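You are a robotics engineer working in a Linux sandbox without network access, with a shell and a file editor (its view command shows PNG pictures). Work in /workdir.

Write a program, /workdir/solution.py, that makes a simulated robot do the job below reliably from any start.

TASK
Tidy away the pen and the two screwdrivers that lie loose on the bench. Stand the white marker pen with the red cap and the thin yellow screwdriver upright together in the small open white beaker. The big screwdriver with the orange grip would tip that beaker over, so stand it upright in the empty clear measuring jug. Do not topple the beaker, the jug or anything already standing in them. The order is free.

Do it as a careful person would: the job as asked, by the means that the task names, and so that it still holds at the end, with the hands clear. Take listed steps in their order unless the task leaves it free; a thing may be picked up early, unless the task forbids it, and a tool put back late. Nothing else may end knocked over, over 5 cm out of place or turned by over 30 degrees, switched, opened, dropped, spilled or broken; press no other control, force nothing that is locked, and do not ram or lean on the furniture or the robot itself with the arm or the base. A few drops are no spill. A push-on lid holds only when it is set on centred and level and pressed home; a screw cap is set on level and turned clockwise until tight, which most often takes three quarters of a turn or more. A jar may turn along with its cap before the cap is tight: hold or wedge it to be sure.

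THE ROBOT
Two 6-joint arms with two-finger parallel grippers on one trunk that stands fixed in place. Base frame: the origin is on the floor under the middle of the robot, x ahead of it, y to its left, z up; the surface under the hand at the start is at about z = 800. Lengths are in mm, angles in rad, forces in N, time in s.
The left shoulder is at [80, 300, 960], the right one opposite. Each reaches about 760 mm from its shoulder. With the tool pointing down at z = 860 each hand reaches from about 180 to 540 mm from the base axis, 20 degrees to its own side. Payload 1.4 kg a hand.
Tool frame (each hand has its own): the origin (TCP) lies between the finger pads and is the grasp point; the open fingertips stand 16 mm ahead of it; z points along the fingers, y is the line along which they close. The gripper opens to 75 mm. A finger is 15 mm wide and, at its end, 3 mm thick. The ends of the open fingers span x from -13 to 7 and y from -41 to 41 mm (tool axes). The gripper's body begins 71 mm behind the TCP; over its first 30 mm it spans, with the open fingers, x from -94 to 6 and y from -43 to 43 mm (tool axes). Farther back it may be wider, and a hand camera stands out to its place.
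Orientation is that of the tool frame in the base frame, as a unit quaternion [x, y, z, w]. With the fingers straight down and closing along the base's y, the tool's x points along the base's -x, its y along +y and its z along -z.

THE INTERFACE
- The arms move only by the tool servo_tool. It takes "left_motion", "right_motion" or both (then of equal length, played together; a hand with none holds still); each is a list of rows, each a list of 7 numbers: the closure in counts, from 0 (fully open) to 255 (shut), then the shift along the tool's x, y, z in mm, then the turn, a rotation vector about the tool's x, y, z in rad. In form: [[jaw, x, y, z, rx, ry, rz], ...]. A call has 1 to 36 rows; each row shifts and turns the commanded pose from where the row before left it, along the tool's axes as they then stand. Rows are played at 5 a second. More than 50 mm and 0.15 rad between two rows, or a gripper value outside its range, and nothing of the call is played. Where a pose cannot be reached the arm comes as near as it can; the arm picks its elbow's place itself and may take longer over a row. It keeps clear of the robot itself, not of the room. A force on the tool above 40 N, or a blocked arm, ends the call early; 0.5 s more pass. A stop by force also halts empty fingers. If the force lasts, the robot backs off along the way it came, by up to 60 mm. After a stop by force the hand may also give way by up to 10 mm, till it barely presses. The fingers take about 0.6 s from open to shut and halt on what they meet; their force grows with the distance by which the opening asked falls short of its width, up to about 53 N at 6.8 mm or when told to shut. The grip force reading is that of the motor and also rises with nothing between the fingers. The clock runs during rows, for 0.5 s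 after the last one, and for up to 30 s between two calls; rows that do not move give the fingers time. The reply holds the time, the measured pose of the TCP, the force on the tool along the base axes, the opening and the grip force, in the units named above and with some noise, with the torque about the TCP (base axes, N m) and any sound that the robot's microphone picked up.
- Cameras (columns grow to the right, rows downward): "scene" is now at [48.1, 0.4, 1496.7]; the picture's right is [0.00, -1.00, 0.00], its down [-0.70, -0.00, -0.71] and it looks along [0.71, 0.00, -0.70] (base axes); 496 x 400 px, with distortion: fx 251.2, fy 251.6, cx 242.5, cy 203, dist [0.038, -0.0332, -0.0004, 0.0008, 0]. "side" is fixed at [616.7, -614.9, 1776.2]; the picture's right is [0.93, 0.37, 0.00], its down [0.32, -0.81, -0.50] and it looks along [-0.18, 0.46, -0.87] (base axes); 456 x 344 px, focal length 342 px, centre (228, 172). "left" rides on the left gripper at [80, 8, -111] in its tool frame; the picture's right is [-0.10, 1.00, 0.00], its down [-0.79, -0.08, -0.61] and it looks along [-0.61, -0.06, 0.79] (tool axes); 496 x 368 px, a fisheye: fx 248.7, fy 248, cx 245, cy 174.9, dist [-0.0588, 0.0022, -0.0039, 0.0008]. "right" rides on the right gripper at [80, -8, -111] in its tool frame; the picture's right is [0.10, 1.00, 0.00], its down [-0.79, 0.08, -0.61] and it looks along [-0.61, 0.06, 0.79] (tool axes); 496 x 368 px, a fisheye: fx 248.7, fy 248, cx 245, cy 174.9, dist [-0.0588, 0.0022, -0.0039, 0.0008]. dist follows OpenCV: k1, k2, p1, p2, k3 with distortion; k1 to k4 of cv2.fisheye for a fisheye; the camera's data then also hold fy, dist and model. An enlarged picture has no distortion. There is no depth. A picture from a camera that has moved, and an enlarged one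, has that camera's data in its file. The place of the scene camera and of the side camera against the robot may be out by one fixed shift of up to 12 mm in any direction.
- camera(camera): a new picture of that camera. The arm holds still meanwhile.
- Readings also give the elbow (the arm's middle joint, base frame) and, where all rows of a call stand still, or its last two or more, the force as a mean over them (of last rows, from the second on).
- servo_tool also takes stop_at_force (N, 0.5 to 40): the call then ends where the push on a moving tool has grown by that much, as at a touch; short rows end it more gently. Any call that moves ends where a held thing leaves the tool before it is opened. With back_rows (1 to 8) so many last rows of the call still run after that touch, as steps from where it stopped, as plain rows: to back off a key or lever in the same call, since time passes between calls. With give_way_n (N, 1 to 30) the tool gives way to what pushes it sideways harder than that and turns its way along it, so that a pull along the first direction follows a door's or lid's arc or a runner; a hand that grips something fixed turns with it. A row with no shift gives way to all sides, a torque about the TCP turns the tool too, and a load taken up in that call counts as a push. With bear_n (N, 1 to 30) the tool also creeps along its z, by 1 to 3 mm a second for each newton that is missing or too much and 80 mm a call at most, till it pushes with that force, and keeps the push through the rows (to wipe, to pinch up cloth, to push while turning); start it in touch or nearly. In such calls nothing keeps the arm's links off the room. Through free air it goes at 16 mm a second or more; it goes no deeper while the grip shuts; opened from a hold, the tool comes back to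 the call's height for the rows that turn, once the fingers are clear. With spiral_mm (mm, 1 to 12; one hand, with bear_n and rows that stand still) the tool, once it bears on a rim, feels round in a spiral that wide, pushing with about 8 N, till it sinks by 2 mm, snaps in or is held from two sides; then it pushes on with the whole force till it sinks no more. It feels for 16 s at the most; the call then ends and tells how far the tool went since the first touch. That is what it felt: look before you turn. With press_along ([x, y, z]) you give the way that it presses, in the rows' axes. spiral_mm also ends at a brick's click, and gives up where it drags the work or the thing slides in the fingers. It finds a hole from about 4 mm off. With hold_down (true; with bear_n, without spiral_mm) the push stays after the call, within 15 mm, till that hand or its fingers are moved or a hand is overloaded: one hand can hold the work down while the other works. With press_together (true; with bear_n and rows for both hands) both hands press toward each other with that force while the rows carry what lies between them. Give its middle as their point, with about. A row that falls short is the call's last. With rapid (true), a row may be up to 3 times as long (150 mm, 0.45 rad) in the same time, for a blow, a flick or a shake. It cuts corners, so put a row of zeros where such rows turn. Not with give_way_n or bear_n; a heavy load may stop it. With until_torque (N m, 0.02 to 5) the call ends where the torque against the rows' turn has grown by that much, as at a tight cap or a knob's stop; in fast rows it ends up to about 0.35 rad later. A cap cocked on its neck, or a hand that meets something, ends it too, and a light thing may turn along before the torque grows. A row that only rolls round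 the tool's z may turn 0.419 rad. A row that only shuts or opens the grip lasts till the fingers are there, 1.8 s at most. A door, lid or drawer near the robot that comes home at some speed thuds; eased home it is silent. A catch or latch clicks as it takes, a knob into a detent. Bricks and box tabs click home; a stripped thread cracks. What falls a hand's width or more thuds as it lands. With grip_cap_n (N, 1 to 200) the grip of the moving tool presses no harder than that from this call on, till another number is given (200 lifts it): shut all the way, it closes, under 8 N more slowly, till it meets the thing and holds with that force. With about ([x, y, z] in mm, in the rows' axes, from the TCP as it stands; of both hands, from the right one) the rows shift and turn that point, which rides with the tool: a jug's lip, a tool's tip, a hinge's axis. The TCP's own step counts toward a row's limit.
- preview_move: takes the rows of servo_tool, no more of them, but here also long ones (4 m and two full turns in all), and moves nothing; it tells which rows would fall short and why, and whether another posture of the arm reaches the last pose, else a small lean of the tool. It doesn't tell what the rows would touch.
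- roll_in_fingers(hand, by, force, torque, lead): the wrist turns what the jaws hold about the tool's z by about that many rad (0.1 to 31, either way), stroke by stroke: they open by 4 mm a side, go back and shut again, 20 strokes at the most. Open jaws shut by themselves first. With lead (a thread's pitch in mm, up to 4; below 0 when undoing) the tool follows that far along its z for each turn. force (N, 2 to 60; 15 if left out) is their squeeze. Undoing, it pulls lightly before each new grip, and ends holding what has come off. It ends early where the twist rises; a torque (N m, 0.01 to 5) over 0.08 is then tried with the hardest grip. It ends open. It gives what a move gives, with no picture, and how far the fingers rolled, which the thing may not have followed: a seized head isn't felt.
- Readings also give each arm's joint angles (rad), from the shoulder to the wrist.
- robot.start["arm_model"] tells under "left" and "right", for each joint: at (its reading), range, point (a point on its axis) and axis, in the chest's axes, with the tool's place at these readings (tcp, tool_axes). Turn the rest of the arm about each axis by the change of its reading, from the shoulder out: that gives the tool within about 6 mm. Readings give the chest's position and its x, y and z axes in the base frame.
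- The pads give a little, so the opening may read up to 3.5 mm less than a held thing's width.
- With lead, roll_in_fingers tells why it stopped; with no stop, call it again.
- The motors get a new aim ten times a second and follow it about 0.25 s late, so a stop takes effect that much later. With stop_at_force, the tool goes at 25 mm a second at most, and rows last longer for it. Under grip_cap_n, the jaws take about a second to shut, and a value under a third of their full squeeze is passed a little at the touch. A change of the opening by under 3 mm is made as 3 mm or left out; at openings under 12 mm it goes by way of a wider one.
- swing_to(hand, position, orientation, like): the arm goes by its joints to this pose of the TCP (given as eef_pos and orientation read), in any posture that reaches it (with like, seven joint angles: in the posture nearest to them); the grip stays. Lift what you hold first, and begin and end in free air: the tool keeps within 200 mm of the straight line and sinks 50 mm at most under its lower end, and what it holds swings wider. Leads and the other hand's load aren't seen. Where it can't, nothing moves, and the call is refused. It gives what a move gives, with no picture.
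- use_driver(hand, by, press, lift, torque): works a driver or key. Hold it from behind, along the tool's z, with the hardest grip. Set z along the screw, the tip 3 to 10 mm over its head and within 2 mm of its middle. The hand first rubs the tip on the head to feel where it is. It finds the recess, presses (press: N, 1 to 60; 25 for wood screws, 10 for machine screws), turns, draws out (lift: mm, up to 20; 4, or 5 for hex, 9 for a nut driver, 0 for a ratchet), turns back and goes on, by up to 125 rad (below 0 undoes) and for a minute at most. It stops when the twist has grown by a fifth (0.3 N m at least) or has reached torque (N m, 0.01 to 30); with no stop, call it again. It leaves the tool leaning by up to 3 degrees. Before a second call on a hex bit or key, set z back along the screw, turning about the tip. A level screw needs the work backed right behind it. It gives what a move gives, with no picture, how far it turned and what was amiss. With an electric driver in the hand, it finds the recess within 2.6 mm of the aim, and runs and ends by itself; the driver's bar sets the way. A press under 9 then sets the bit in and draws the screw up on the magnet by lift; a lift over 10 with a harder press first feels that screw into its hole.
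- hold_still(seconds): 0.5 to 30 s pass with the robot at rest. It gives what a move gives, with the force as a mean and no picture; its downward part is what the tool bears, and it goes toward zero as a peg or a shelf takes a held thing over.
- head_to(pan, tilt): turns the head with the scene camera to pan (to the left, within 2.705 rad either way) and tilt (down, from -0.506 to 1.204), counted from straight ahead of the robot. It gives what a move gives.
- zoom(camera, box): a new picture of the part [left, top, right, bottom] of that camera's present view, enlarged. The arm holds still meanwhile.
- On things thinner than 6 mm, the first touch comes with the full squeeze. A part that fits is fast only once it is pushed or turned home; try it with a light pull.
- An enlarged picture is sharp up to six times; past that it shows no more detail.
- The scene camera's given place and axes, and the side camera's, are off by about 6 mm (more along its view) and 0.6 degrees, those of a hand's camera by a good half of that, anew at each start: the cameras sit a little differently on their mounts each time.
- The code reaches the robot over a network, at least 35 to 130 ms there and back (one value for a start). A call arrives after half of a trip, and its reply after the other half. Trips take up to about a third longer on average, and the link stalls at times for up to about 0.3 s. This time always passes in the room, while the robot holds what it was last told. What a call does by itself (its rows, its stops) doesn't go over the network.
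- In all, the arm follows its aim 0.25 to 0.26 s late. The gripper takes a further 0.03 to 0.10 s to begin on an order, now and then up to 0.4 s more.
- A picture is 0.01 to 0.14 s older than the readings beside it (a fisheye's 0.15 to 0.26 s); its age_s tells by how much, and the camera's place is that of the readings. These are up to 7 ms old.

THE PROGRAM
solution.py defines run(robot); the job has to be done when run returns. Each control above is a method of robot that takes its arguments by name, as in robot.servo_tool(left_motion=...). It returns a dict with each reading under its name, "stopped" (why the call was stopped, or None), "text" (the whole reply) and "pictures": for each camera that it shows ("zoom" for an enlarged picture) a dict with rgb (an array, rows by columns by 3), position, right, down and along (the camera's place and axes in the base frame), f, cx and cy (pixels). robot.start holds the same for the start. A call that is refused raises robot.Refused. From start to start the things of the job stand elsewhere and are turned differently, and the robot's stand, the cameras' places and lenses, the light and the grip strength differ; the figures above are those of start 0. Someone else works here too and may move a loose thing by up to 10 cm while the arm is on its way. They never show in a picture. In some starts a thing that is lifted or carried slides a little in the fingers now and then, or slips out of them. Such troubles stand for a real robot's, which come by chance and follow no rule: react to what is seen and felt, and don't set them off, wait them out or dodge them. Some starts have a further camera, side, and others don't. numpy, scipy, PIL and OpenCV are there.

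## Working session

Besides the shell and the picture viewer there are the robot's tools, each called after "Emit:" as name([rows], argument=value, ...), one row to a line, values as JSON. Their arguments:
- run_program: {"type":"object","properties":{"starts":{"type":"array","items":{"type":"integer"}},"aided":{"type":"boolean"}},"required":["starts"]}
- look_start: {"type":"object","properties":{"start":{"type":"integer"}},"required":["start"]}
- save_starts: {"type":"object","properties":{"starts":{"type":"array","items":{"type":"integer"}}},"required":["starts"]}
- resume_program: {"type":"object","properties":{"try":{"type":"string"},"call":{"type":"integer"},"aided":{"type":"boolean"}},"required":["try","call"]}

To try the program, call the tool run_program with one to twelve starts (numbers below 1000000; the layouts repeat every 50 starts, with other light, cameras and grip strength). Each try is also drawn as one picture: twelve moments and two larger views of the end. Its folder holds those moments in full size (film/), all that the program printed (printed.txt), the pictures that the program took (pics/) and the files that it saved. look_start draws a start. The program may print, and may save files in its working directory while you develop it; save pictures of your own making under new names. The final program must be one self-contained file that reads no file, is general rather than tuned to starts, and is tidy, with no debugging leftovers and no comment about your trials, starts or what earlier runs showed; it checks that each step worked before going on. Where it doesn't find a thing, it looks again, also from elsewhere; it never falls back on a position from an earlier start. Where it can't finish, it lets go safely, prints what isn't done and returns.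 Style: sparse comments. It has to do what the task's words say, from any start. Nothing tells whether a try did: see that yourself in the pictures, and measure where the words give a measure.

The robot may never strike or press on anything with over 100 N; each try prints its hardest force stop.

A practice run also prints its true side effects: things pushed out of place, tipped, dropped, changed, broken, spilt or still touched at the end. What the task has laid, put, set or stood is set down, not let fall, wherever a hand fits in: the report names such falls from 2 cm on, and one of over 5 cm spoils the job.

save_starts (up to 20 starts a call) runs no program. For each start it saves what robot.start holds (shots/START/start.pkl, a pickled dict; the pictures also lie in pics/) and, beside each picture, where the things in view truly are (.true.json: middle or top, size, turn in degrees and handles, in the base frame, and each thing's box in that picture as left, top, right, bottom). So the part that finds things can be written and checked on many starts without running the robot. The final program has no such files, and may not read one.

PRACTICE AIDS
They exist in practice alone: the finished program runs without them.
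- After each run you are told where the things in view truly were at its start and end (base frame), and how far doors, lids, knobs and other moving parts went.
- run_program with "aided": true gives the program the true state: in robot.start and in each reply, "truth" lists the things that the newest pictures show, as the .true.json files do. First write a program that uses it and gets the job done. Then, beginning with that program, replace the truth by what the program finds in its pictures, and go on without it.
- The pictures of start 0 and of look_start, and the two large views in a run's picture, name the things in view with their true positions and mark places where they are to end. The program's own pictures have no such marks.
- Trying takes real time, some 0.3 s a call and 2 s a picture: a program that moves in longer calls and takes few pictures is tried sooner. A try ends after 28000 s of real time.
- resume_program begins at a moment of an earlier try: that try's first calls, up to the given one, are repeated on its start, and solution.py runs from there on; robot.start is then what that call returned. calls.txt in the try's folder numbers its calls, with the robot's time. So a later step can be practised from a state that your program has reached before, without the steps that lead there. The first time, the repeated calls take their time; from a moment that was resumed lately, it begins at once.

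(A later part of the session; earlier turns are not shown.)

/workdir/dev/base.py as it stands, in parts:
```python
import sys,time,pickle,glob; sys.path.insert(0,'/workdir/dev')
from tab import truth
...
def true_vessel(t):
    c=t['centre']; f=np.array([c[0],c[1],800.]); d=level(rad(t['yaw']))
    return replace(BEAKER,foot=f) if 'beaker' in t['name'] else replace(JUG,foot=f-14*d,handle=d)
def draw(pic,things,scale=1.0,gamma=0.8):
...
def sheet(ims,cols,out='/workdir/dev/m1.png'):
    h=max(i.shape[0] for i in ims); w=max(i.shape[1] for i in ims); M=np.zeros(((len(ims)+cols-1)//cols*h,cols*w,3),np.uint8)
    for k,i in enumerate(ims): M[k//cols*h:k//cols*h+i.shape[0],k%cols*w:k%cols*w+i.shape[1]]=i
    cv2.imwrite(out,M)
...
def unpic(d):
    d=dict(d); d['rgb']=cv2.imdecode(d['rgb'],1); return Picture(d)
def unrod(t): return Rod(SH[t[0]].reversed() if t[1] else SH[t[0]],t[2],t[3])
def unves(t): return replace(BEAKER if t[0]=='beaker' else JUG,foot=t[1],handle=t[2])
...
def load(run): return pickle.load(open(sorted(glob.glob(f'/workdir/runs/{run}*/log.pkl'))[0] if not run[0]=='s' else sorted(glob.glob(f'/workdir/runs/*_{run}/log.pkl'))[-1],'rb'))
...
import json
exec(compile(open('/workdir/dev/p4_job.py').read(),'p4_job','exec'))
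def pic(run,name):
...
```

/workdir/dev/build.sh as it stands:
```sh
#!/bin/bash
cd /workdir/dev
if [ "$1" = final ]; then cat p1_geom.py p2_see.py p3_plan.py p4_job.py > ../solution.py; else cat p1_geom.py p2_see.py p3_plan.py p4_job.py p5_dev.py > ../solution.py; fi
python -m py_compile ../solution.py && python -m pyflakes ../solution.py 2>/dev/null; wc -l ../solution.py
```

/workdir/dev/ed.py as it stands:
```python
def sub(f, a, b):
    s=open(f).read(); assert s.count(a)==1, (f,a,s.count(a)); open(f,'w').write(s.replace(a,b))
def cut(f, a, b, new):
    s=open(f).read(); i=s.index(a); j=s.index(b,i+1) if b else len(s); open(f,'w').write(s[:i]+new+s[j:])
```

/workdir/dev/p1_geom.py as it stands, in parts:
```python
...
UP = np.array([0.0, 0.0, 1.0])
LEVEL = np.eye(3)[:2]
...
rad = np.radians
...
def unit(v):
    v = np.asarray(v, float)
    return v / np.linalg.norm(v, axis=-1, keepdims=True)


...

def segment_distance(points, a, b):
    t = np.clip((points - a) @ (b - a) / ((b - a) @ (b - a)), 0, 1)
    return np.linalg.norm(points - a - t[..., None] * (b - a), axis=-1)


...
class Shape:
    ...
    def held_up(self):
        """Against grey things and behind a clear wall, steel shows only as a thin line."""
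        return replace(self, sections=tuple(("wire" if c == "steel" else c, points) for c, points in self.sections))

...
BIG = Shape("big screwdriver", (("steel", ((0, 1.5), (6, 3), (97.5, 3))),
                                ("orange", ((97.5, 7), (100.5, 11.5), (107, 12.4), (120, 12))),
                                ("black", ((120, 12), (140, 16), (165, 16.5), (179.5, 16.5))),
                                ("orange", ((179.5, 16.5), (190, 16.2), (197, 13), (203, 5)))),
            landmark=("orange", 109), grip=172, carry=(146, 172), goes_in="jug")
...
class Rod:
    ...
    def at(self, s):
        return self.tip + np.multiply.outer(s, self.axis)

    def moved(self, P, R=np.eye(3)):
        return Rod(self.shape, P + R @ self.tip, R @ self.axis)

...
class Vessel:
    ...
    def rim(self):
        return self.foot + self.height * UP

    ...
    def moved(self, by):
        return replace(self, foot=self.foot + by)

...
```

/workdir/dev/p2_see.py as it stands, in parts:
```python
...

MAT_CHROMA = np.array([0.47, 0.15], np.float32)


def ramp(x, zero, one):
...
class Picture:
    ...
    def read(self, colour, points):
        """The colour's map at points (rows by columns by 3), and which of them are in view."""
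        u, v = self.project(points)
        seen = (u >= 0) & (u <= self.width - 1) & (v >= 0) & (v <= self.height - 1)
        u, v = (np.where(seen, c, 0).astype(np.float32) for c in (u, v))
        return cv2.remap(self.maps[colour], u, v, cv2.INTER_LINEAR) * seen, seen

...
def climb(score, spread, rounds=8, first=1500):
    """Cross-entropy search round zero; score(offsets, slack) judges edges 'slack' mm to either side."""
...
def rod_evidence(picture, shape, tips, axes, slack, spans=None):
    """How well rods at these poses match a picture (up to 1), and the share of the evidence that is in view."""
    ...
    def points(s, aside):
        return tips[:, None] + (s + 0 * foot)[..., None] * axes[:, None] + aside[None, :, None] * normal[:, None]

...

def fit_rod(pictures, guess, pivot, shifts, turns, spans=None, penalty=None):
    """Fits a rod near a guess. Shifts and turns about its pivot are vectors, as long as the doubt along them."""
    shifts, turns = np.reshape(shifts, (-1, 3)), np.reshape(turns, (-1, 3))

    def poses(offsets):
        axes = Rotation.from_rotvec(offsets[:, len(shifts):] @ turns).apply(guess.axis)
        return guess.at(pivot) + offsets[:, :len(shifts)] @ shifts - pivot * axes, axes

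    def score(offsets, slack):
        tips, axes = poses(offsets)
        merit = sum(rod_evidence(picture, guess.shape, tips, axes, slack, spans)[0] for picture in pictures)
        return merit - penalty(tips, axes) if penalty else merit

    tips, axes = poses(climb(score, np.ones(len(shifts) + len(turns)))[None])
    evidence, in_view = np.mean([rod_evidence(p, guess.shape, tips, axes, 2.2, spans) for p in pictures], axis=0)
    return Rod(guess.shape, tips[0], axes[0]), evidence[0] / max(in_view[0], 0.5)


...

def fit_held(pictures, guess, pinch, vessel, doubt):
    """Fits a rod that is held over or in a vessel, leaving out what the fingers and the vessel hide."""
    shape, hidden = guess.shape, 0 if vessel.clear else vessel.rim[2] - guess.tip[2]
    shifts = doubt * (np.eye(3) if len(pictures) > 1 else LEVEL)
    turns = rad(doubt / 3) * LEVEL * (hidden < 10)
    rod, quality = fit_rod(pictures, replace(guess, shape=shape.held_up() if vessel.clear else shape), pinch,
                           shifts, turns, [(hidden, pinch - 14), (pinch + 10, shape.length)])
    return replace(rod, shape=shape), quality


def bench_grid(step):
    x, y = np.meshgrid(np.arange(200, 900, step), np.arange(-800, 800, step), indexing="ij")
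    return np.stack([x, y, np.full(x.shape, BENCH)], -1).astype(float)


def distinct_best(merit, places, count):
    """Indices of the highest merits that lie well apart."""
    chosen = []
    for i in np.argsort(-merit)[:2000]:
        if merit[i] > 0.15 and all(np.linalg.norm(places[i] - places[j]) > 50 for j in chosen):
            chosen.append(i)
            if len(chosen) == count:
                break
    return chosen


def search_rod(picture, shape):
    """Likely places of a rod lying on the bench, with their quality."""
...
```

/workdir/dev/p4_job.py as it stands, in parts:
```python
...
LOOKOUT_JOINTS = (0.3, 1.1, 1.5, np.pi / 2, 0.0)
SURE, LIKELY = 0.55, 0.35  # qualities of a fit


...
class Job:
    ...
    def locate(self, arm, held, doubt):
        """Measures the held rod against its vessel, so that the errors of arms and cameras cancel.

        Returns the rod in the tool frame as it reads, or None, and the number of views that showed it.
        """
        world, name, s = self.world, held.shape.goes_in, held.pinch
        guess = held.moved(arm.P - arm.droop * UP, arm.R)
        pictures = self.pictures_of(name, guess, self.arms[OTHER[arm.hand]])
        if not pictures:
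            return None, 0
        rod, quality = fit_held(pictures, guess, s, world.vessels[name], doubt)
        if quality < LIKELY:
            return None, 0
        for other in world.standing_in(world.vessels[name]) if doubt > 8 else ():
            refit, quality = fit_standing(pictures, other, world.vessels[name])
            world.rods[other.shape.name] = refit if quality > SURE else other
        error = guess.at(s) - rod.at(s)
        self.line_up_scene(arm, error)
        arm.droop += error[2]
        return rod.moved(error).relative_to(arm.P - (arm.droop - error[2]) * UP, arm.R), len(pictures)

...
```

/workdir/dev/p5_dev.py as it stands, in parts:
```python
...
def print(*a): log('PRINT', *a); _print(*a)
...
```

```bash
cd /workdir/dev; mkdir -p bak5; cp p*.py bak5/; cat > tmp/e1.py <<'EOF'
import sys; sys.path.insert(0,'/workdir/dev')
from ed import *
cut('p2_see.py','def fit_held(','def bench_grid(','''def fit_held(pictures, guess, pinch, vessel, doubt):
    """Fits a rod that is held over or in a vessel, leaving out what the fingers and the vessel hide.

    Returns the rod, the quality of the fit, and the number of pictures, from the first on, that show it there.
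    """
    shape, hidden = guess.shape, 0 if vessel.clear else vessel.rim[2] - guess.tip[2]
    guess = replace(guess, shape=shape.held_up() if vessel.clear else shape)
    spans = [(hidden, pinch - 14), (pinch + 10, shape.length)]

    def fit(views, near, shifts):
        return fit_rod(views, near, pinch, shifts, rad(doubt / 3) * LEVEL * (hidden < 10), spans)

    def shown(rod):
        return all(rod_quality([picture], rod, spans) > GLIMPSED for picture in pictures)

    rod, quality = fit(pictures, guess, doubt * (np.eye(3) if len(pictures) > 1 else LEVEL))
    if len(pictures) > 1 and not shown(rod):
        alone = [fit([picture], guess, 1.3 * doubt * picture.axes[:2])[0].at(pinch / 2) for picture in pictures]
        near = guess.moved(crossing([picture.eye for picture in pictures], alone) - guess.at(pinch / 2))
        rod, quality = fit(pictures, near, doubt / 2 * np.eye(3))
        if not shown(rod) or np.linalg.norm(rod.at(pinch) - guess.at(pinch)) > 4 * doubt:
            pictures = pictures[:1]
            rod, quality = fit(pictures, guess, doubt * LEVEL)
    return replace(rod, shape=shape), quality, len(pictures)


''')
sub('p2_see.py','''    tips, axes = poses(climb(score, np.ones(len(shifts) + len(turns)))[None])
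    evidence, in_view = np.mean([rod_evidence(p, guess.shape, tips, axes, 2.2, spans) for p in pictures], axis=0)
    return Rod(guess.shape, tips[0], axes[0]), evidence[0] / max(in_view[0], 0.5)
''','''    tips, axes = poses(climb(score, np.ones(len(shifts) + len(turns)))[None])
    rod = Rod(guess.shape, tips[0], axes[0])
    return rod, rod_quality(pictures, rod, spans)
''')
sub('p2_see.py','''def fit_rod(pictures''','''def rod_quality(pictures, rod, spans):
    evidence, in_view = np.mean([rod_evidence(picture, rod.shape, rod.tip[None], rod.axis[None], 2.2, spans)
                                 for picture in pictures], axis=0)[:, 0]
    return evidence / max(in_view, 0.5)


def fit_rod(pictures''')
sub('p2_see.py','''MAT_CHROMA = np.array([0.47, 0.15], np.float32)
''','''MAT_CHROMA = np.array([0.47, 0.15], np.float32)
SURE, LIKELY, GLIMPSED = 0.55, 0.35, 0.2  # qualities of a fit
''')
sub('p4_job.py','''SURE, LIKELY = 0.55, 0.35  # qualities of a fit
''','')
sub('p1_geom.py','''def segment_distance(''','''def crossing(starts, points):
    """The place that is nearest to all the rays from these starts through these points."""
    across = [np.eye(3) - np.outer(way, way) for way in unit(np.subtract(points, starts))]
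    return np.linalg.lstsq(sum(across), sum(a @ start for a, start in zip(across, starts)), rcond=None)[0]


def segment_distance(''')
sub('p4_job.py','rod, quality = fit_held(pictures, guess, s','rod, quality, views = fit_held(pictures, guess, s')
sub('p4_job.py','''* UP, arm.R), len(pictures)''','''* UP, arm.R), views''')
EOF
python tmp/e1.py
cat > t37.py <<'EOF'
exec(open('/workdir/dev/base.py').read())
TN={'marker pen':'marker pen','thin screwdriver':'precision driver','big screwdriver':'cross screwdriver','beaker':'concentrate beaker','jug':'measuring jug'}
R=pickle.load(open('tmp/loc.pkl','rb')); np.set_printoptions(precision=1)
last=None
for c in R:
    if min(c[4])<0.22:
        if last!=c[0]: L=load(c[0]); last=c[0]
        i=c[1]; e=L[i]; g=unrod(e['guess']); v=unves(e['vessels'][g.shape.goes_in]); t=e['truth'][TN[g.shape.name]]; tv=true_vessel(e['truth'][TN[v.name]])
        doubt=15 if L[i-3]['tag']=='see_in_hand' else 8 if g.tip[2]>v.rim[2] else 4
        pics=[unpic(e['pic'])]+[unpic(p) for p in e['more']]
        r,q,n=fit_held(pics,g,e['pivot'],v,doubt)
        rel=lambda r:r.at(r.shape.length/2-6*(r.shape.name==BIG.name))-t['centre']-(v.foot-tv.foot)
        print(c[0],i,c[2],'doubt',doubt,'guess',rel(g),'old',c[3],c[5],'new',round(q,2),n,rel(r))
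EOF
python t37.py
```

```text
024_start34 121 thin doubt 4 guess [3.2 0.5 4.5] old 0.49 [ 1.4 -0.1  2. ] new 0.49 2 [1.3 0.1 1.8]
024_start84 110 thin doubt 4 guess [-0.4 -0.9  0.3] old 0.5 [-0.2 -0.8  0.7] new 0.99 1 [-0.1 -0.9  0.3]
024_start84 113 thin doubt 4 guess [-1.4 -0.9  0.7] old 0.5 [-2.1 -0.8  1.5] new 0.99 1 [-1.3 -1.1  0.7]
025_start137 180 big  doubt 15 guess [ -0.3 -12.3  -3.9] old 0.37 [3.4 2.7 3.3] new 0.73 1 [13.   1.6 -5.2]
029_start1021 86 thin doubt 15 guess [ 9.2  7.9 -6.7] old 0.49 [ 7.3  1.9 -5.9] new 0.54 2 [3.1 0.8 0.2]
029_start1026 63 mark doubt 4 guess [-3.2 -2.3  1. ] old 0.33 [-2.1 -2.7  2.6] new 0.33 2 [-1.9 -2.7  2.4]
029_start118 130 big  doubt 15 guess [  8.4  -3.1 -10.1] old 0.35 [ 14.1  -1.3 -12.3] new 0.38 2 [-15.5  15.2  14.1]
029_start118 135 big  doubt 15 guess [ 0.7 -1.4 -8.4] old 0.3 [-9.5 10.5  4.4] new 0.36 2 [-12.8  11.6   7.6]
029_start120 73 thin doubt 15 guess [-11.7  -3.5  -0.8] old 0.59 [ 7.2  1.6 -6.5] new 0.58 2 [ 6.9  1.4 -6.1]
029_start120 120 big  doubt 15 guess [-6.3 23.4 12.5] old 0.3 [12.9 30.1  5.9] new 0.35 2 [13.1 -0.5 -6.4]
029_start120 125 big  doubt 15 guess [-5.1 25.6 11.5] old 0.33 [11.9 26.1 10.3] new 0.38 2 [11.4 -1.8 -5.5]
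029_start120 130 big  doubt 15 guess [-4.4 15.3 12.3] old 0.35 [ 7.  42.1  4.4] new 0.43 2 [10.6 -0.5 -6.9]
029_start120 133 big  doubt 8 guess [ 5.8 44.7  5. ] old 0.38 [ 4.1 58.8 13.2] new -0.16 1 [16.7 28.1  4.4]
029_start120 136 big  doubt 8 guess [ 2.8 59.3 12.8] old 0.37 [ 3.  67.8 14.4] new 0.08 1 [ 4.8 50.4 13.2]
029_start120 147 big  doubt 15 guess [ 9.5 65.1  9.3] old 0.36 [ 3.3 52.9 21.3] new 0.2 1 [11.  38.1 12.5]
029_start120 150 big  doubt 8 guess [ 5.3 49.6 20.1] old 0.32 [ 2.5 43.5 11.3] new 0.21 1 [22.8 36.6 20. ]
029_start120 157 big  doubt 15 guess [-0.1 31.9 11.4] old 0.37 [ 7.8 42.6 19.9] new 0.37 1 [-15.4   5.4  12.8]
029_start120 160 big  doubt 8 guess [ 5.  46.7 21.7] old 0.34 [ 1.1 52.1 15. ] new 0.1 1 [-3.6 33.7 22.2]
```

```bash
cd /workdir/dev; cat > t38.py <<'EOF'
exec(open('/workdir/dev/base.py').read())
ims=[]
for run,i in (('029_start118',130),('029_start118',135),('025_start137',180),('029_start120',120),('029_start120',157)):
    L=load(run); e=L[i]; g=unrod(e['guess']); v=unves(e['vessels'][g.shape.goes_in])
    pics=[unpic(e['pic'])]+[unpic(p) for p in e['more']]
    r,q,n=fit_held(pics,g,e['pivot'],v,15)
    sp=[(0,e['pivot']-14),(e['pivot']+10,r.shape.length)]
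    print(run,i,[round(rod_quality([p],replace(r,shape=r.shape.held_up()),sp),2) for p in pics])
    ims+=[draw(p,[r],1.0) for p in pics]
sheet(ims,4)
EOF
python t38.py
```

```text
029_start118 130 [np.float64(0.54), np.float64(0.21)]
029_start118 135 [np.float64(0.42), np.float64(0.3)]
025_start137 180 [np.float64(0.73), np.float64(-0.0)]
029_start120 120 [np.float64(0.37), np.float64(0.33)]
029_start120 157 [np.float64(0.37), np.float64(-0.01)]
```

View /workdir/dev/m1.png

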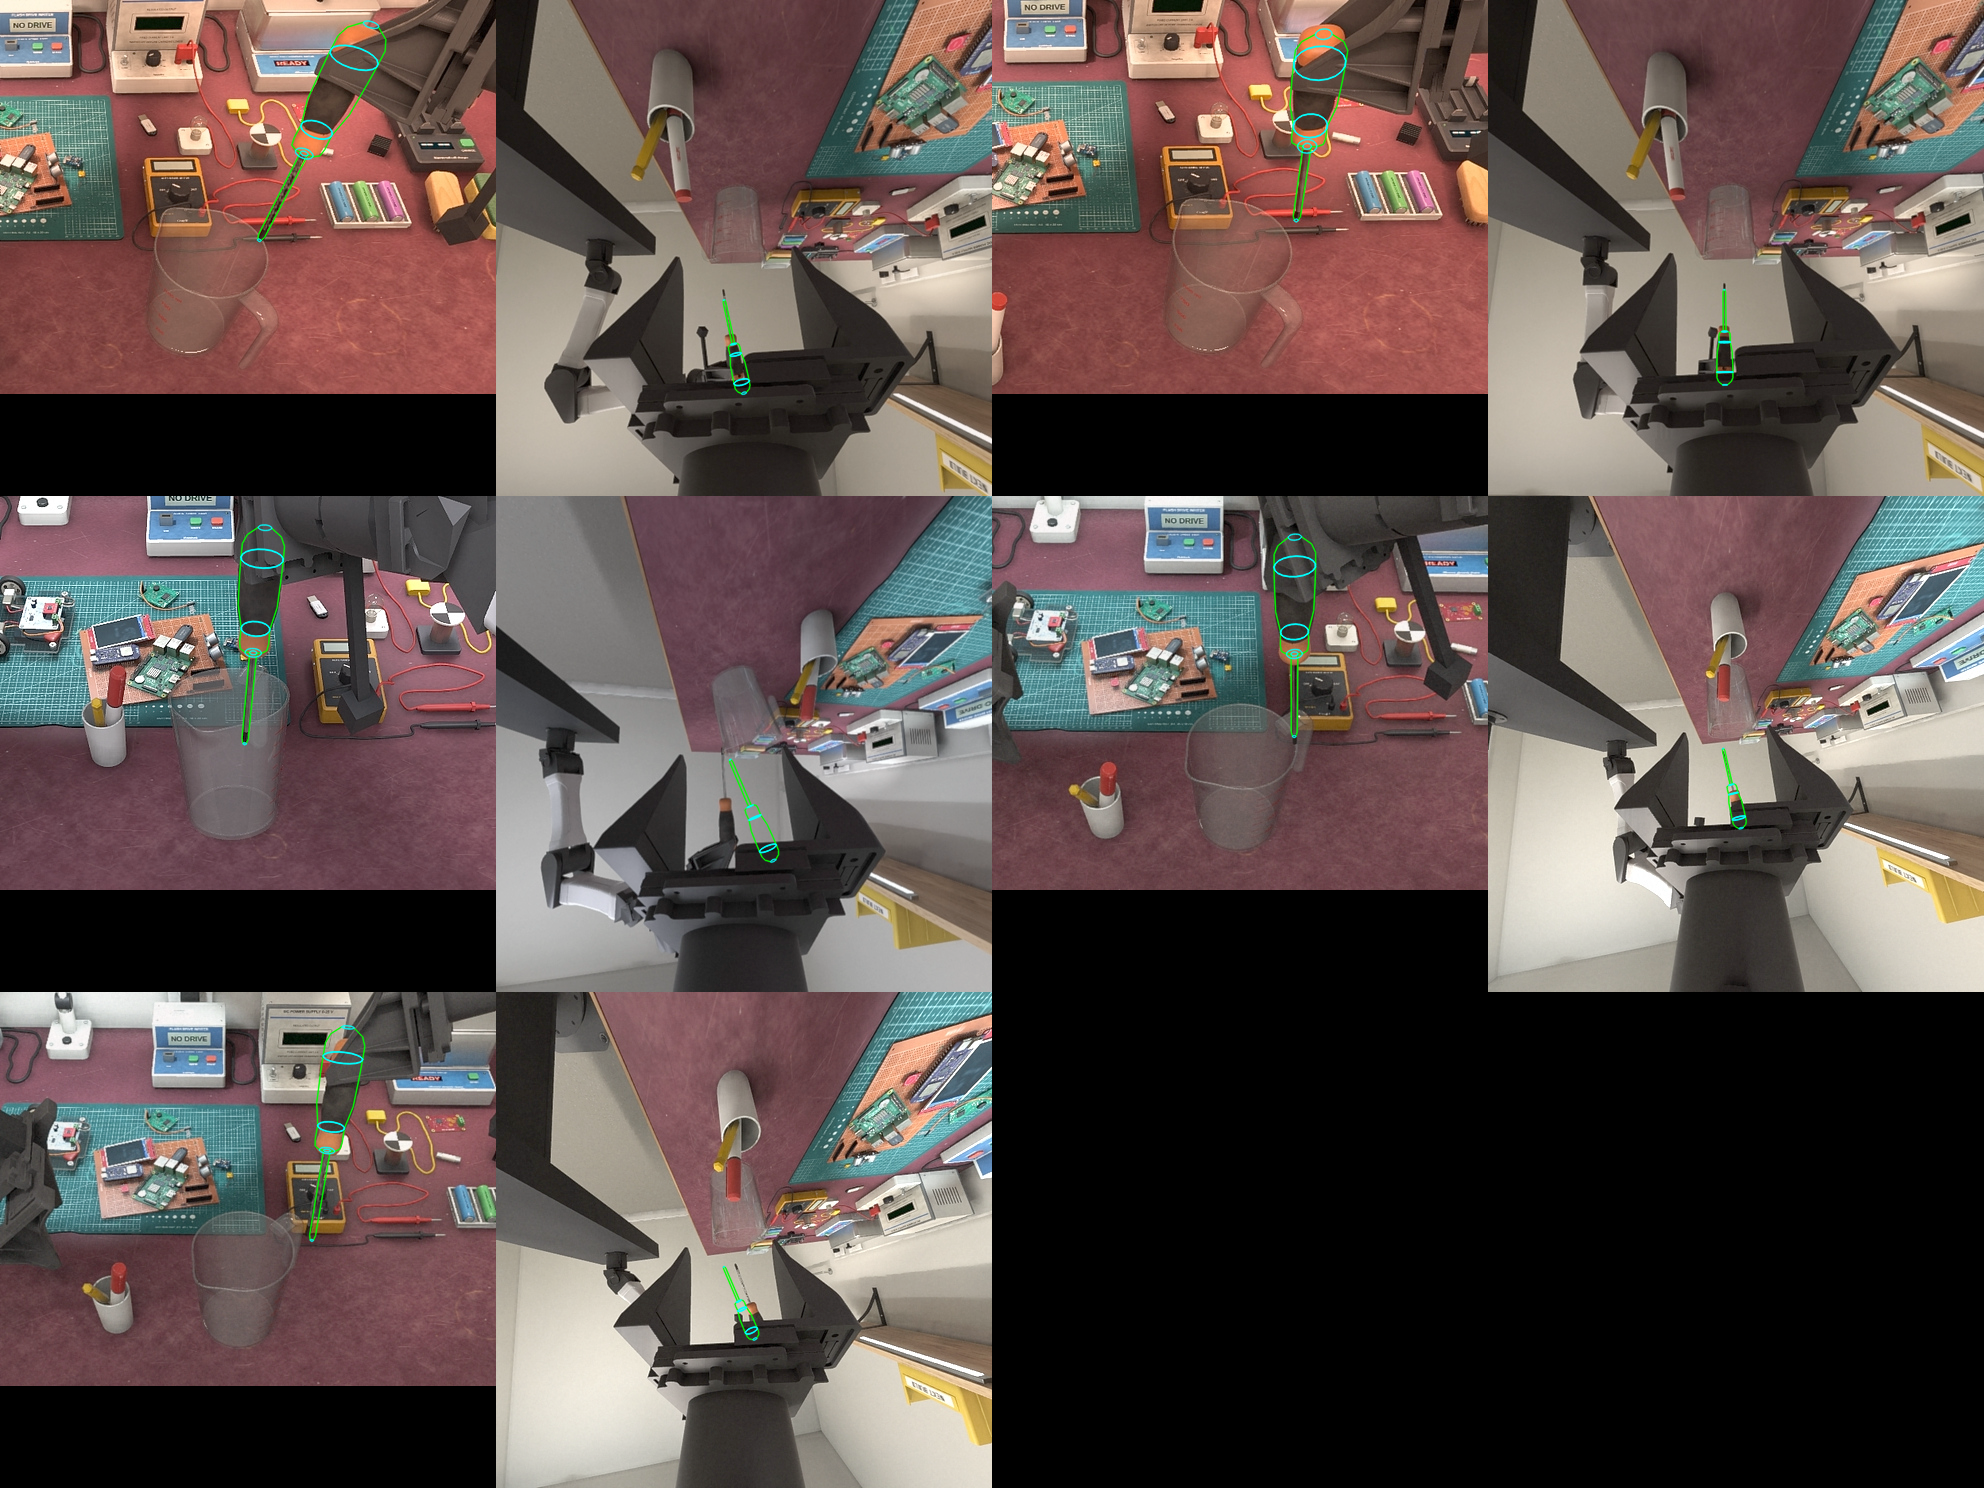

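```bash
cd /workdir/dev; ./build.sh; python -m pyflakes ../solution.py | head
```

```text
1766 ../solution.py
python3.13: No module named pyflakes
```

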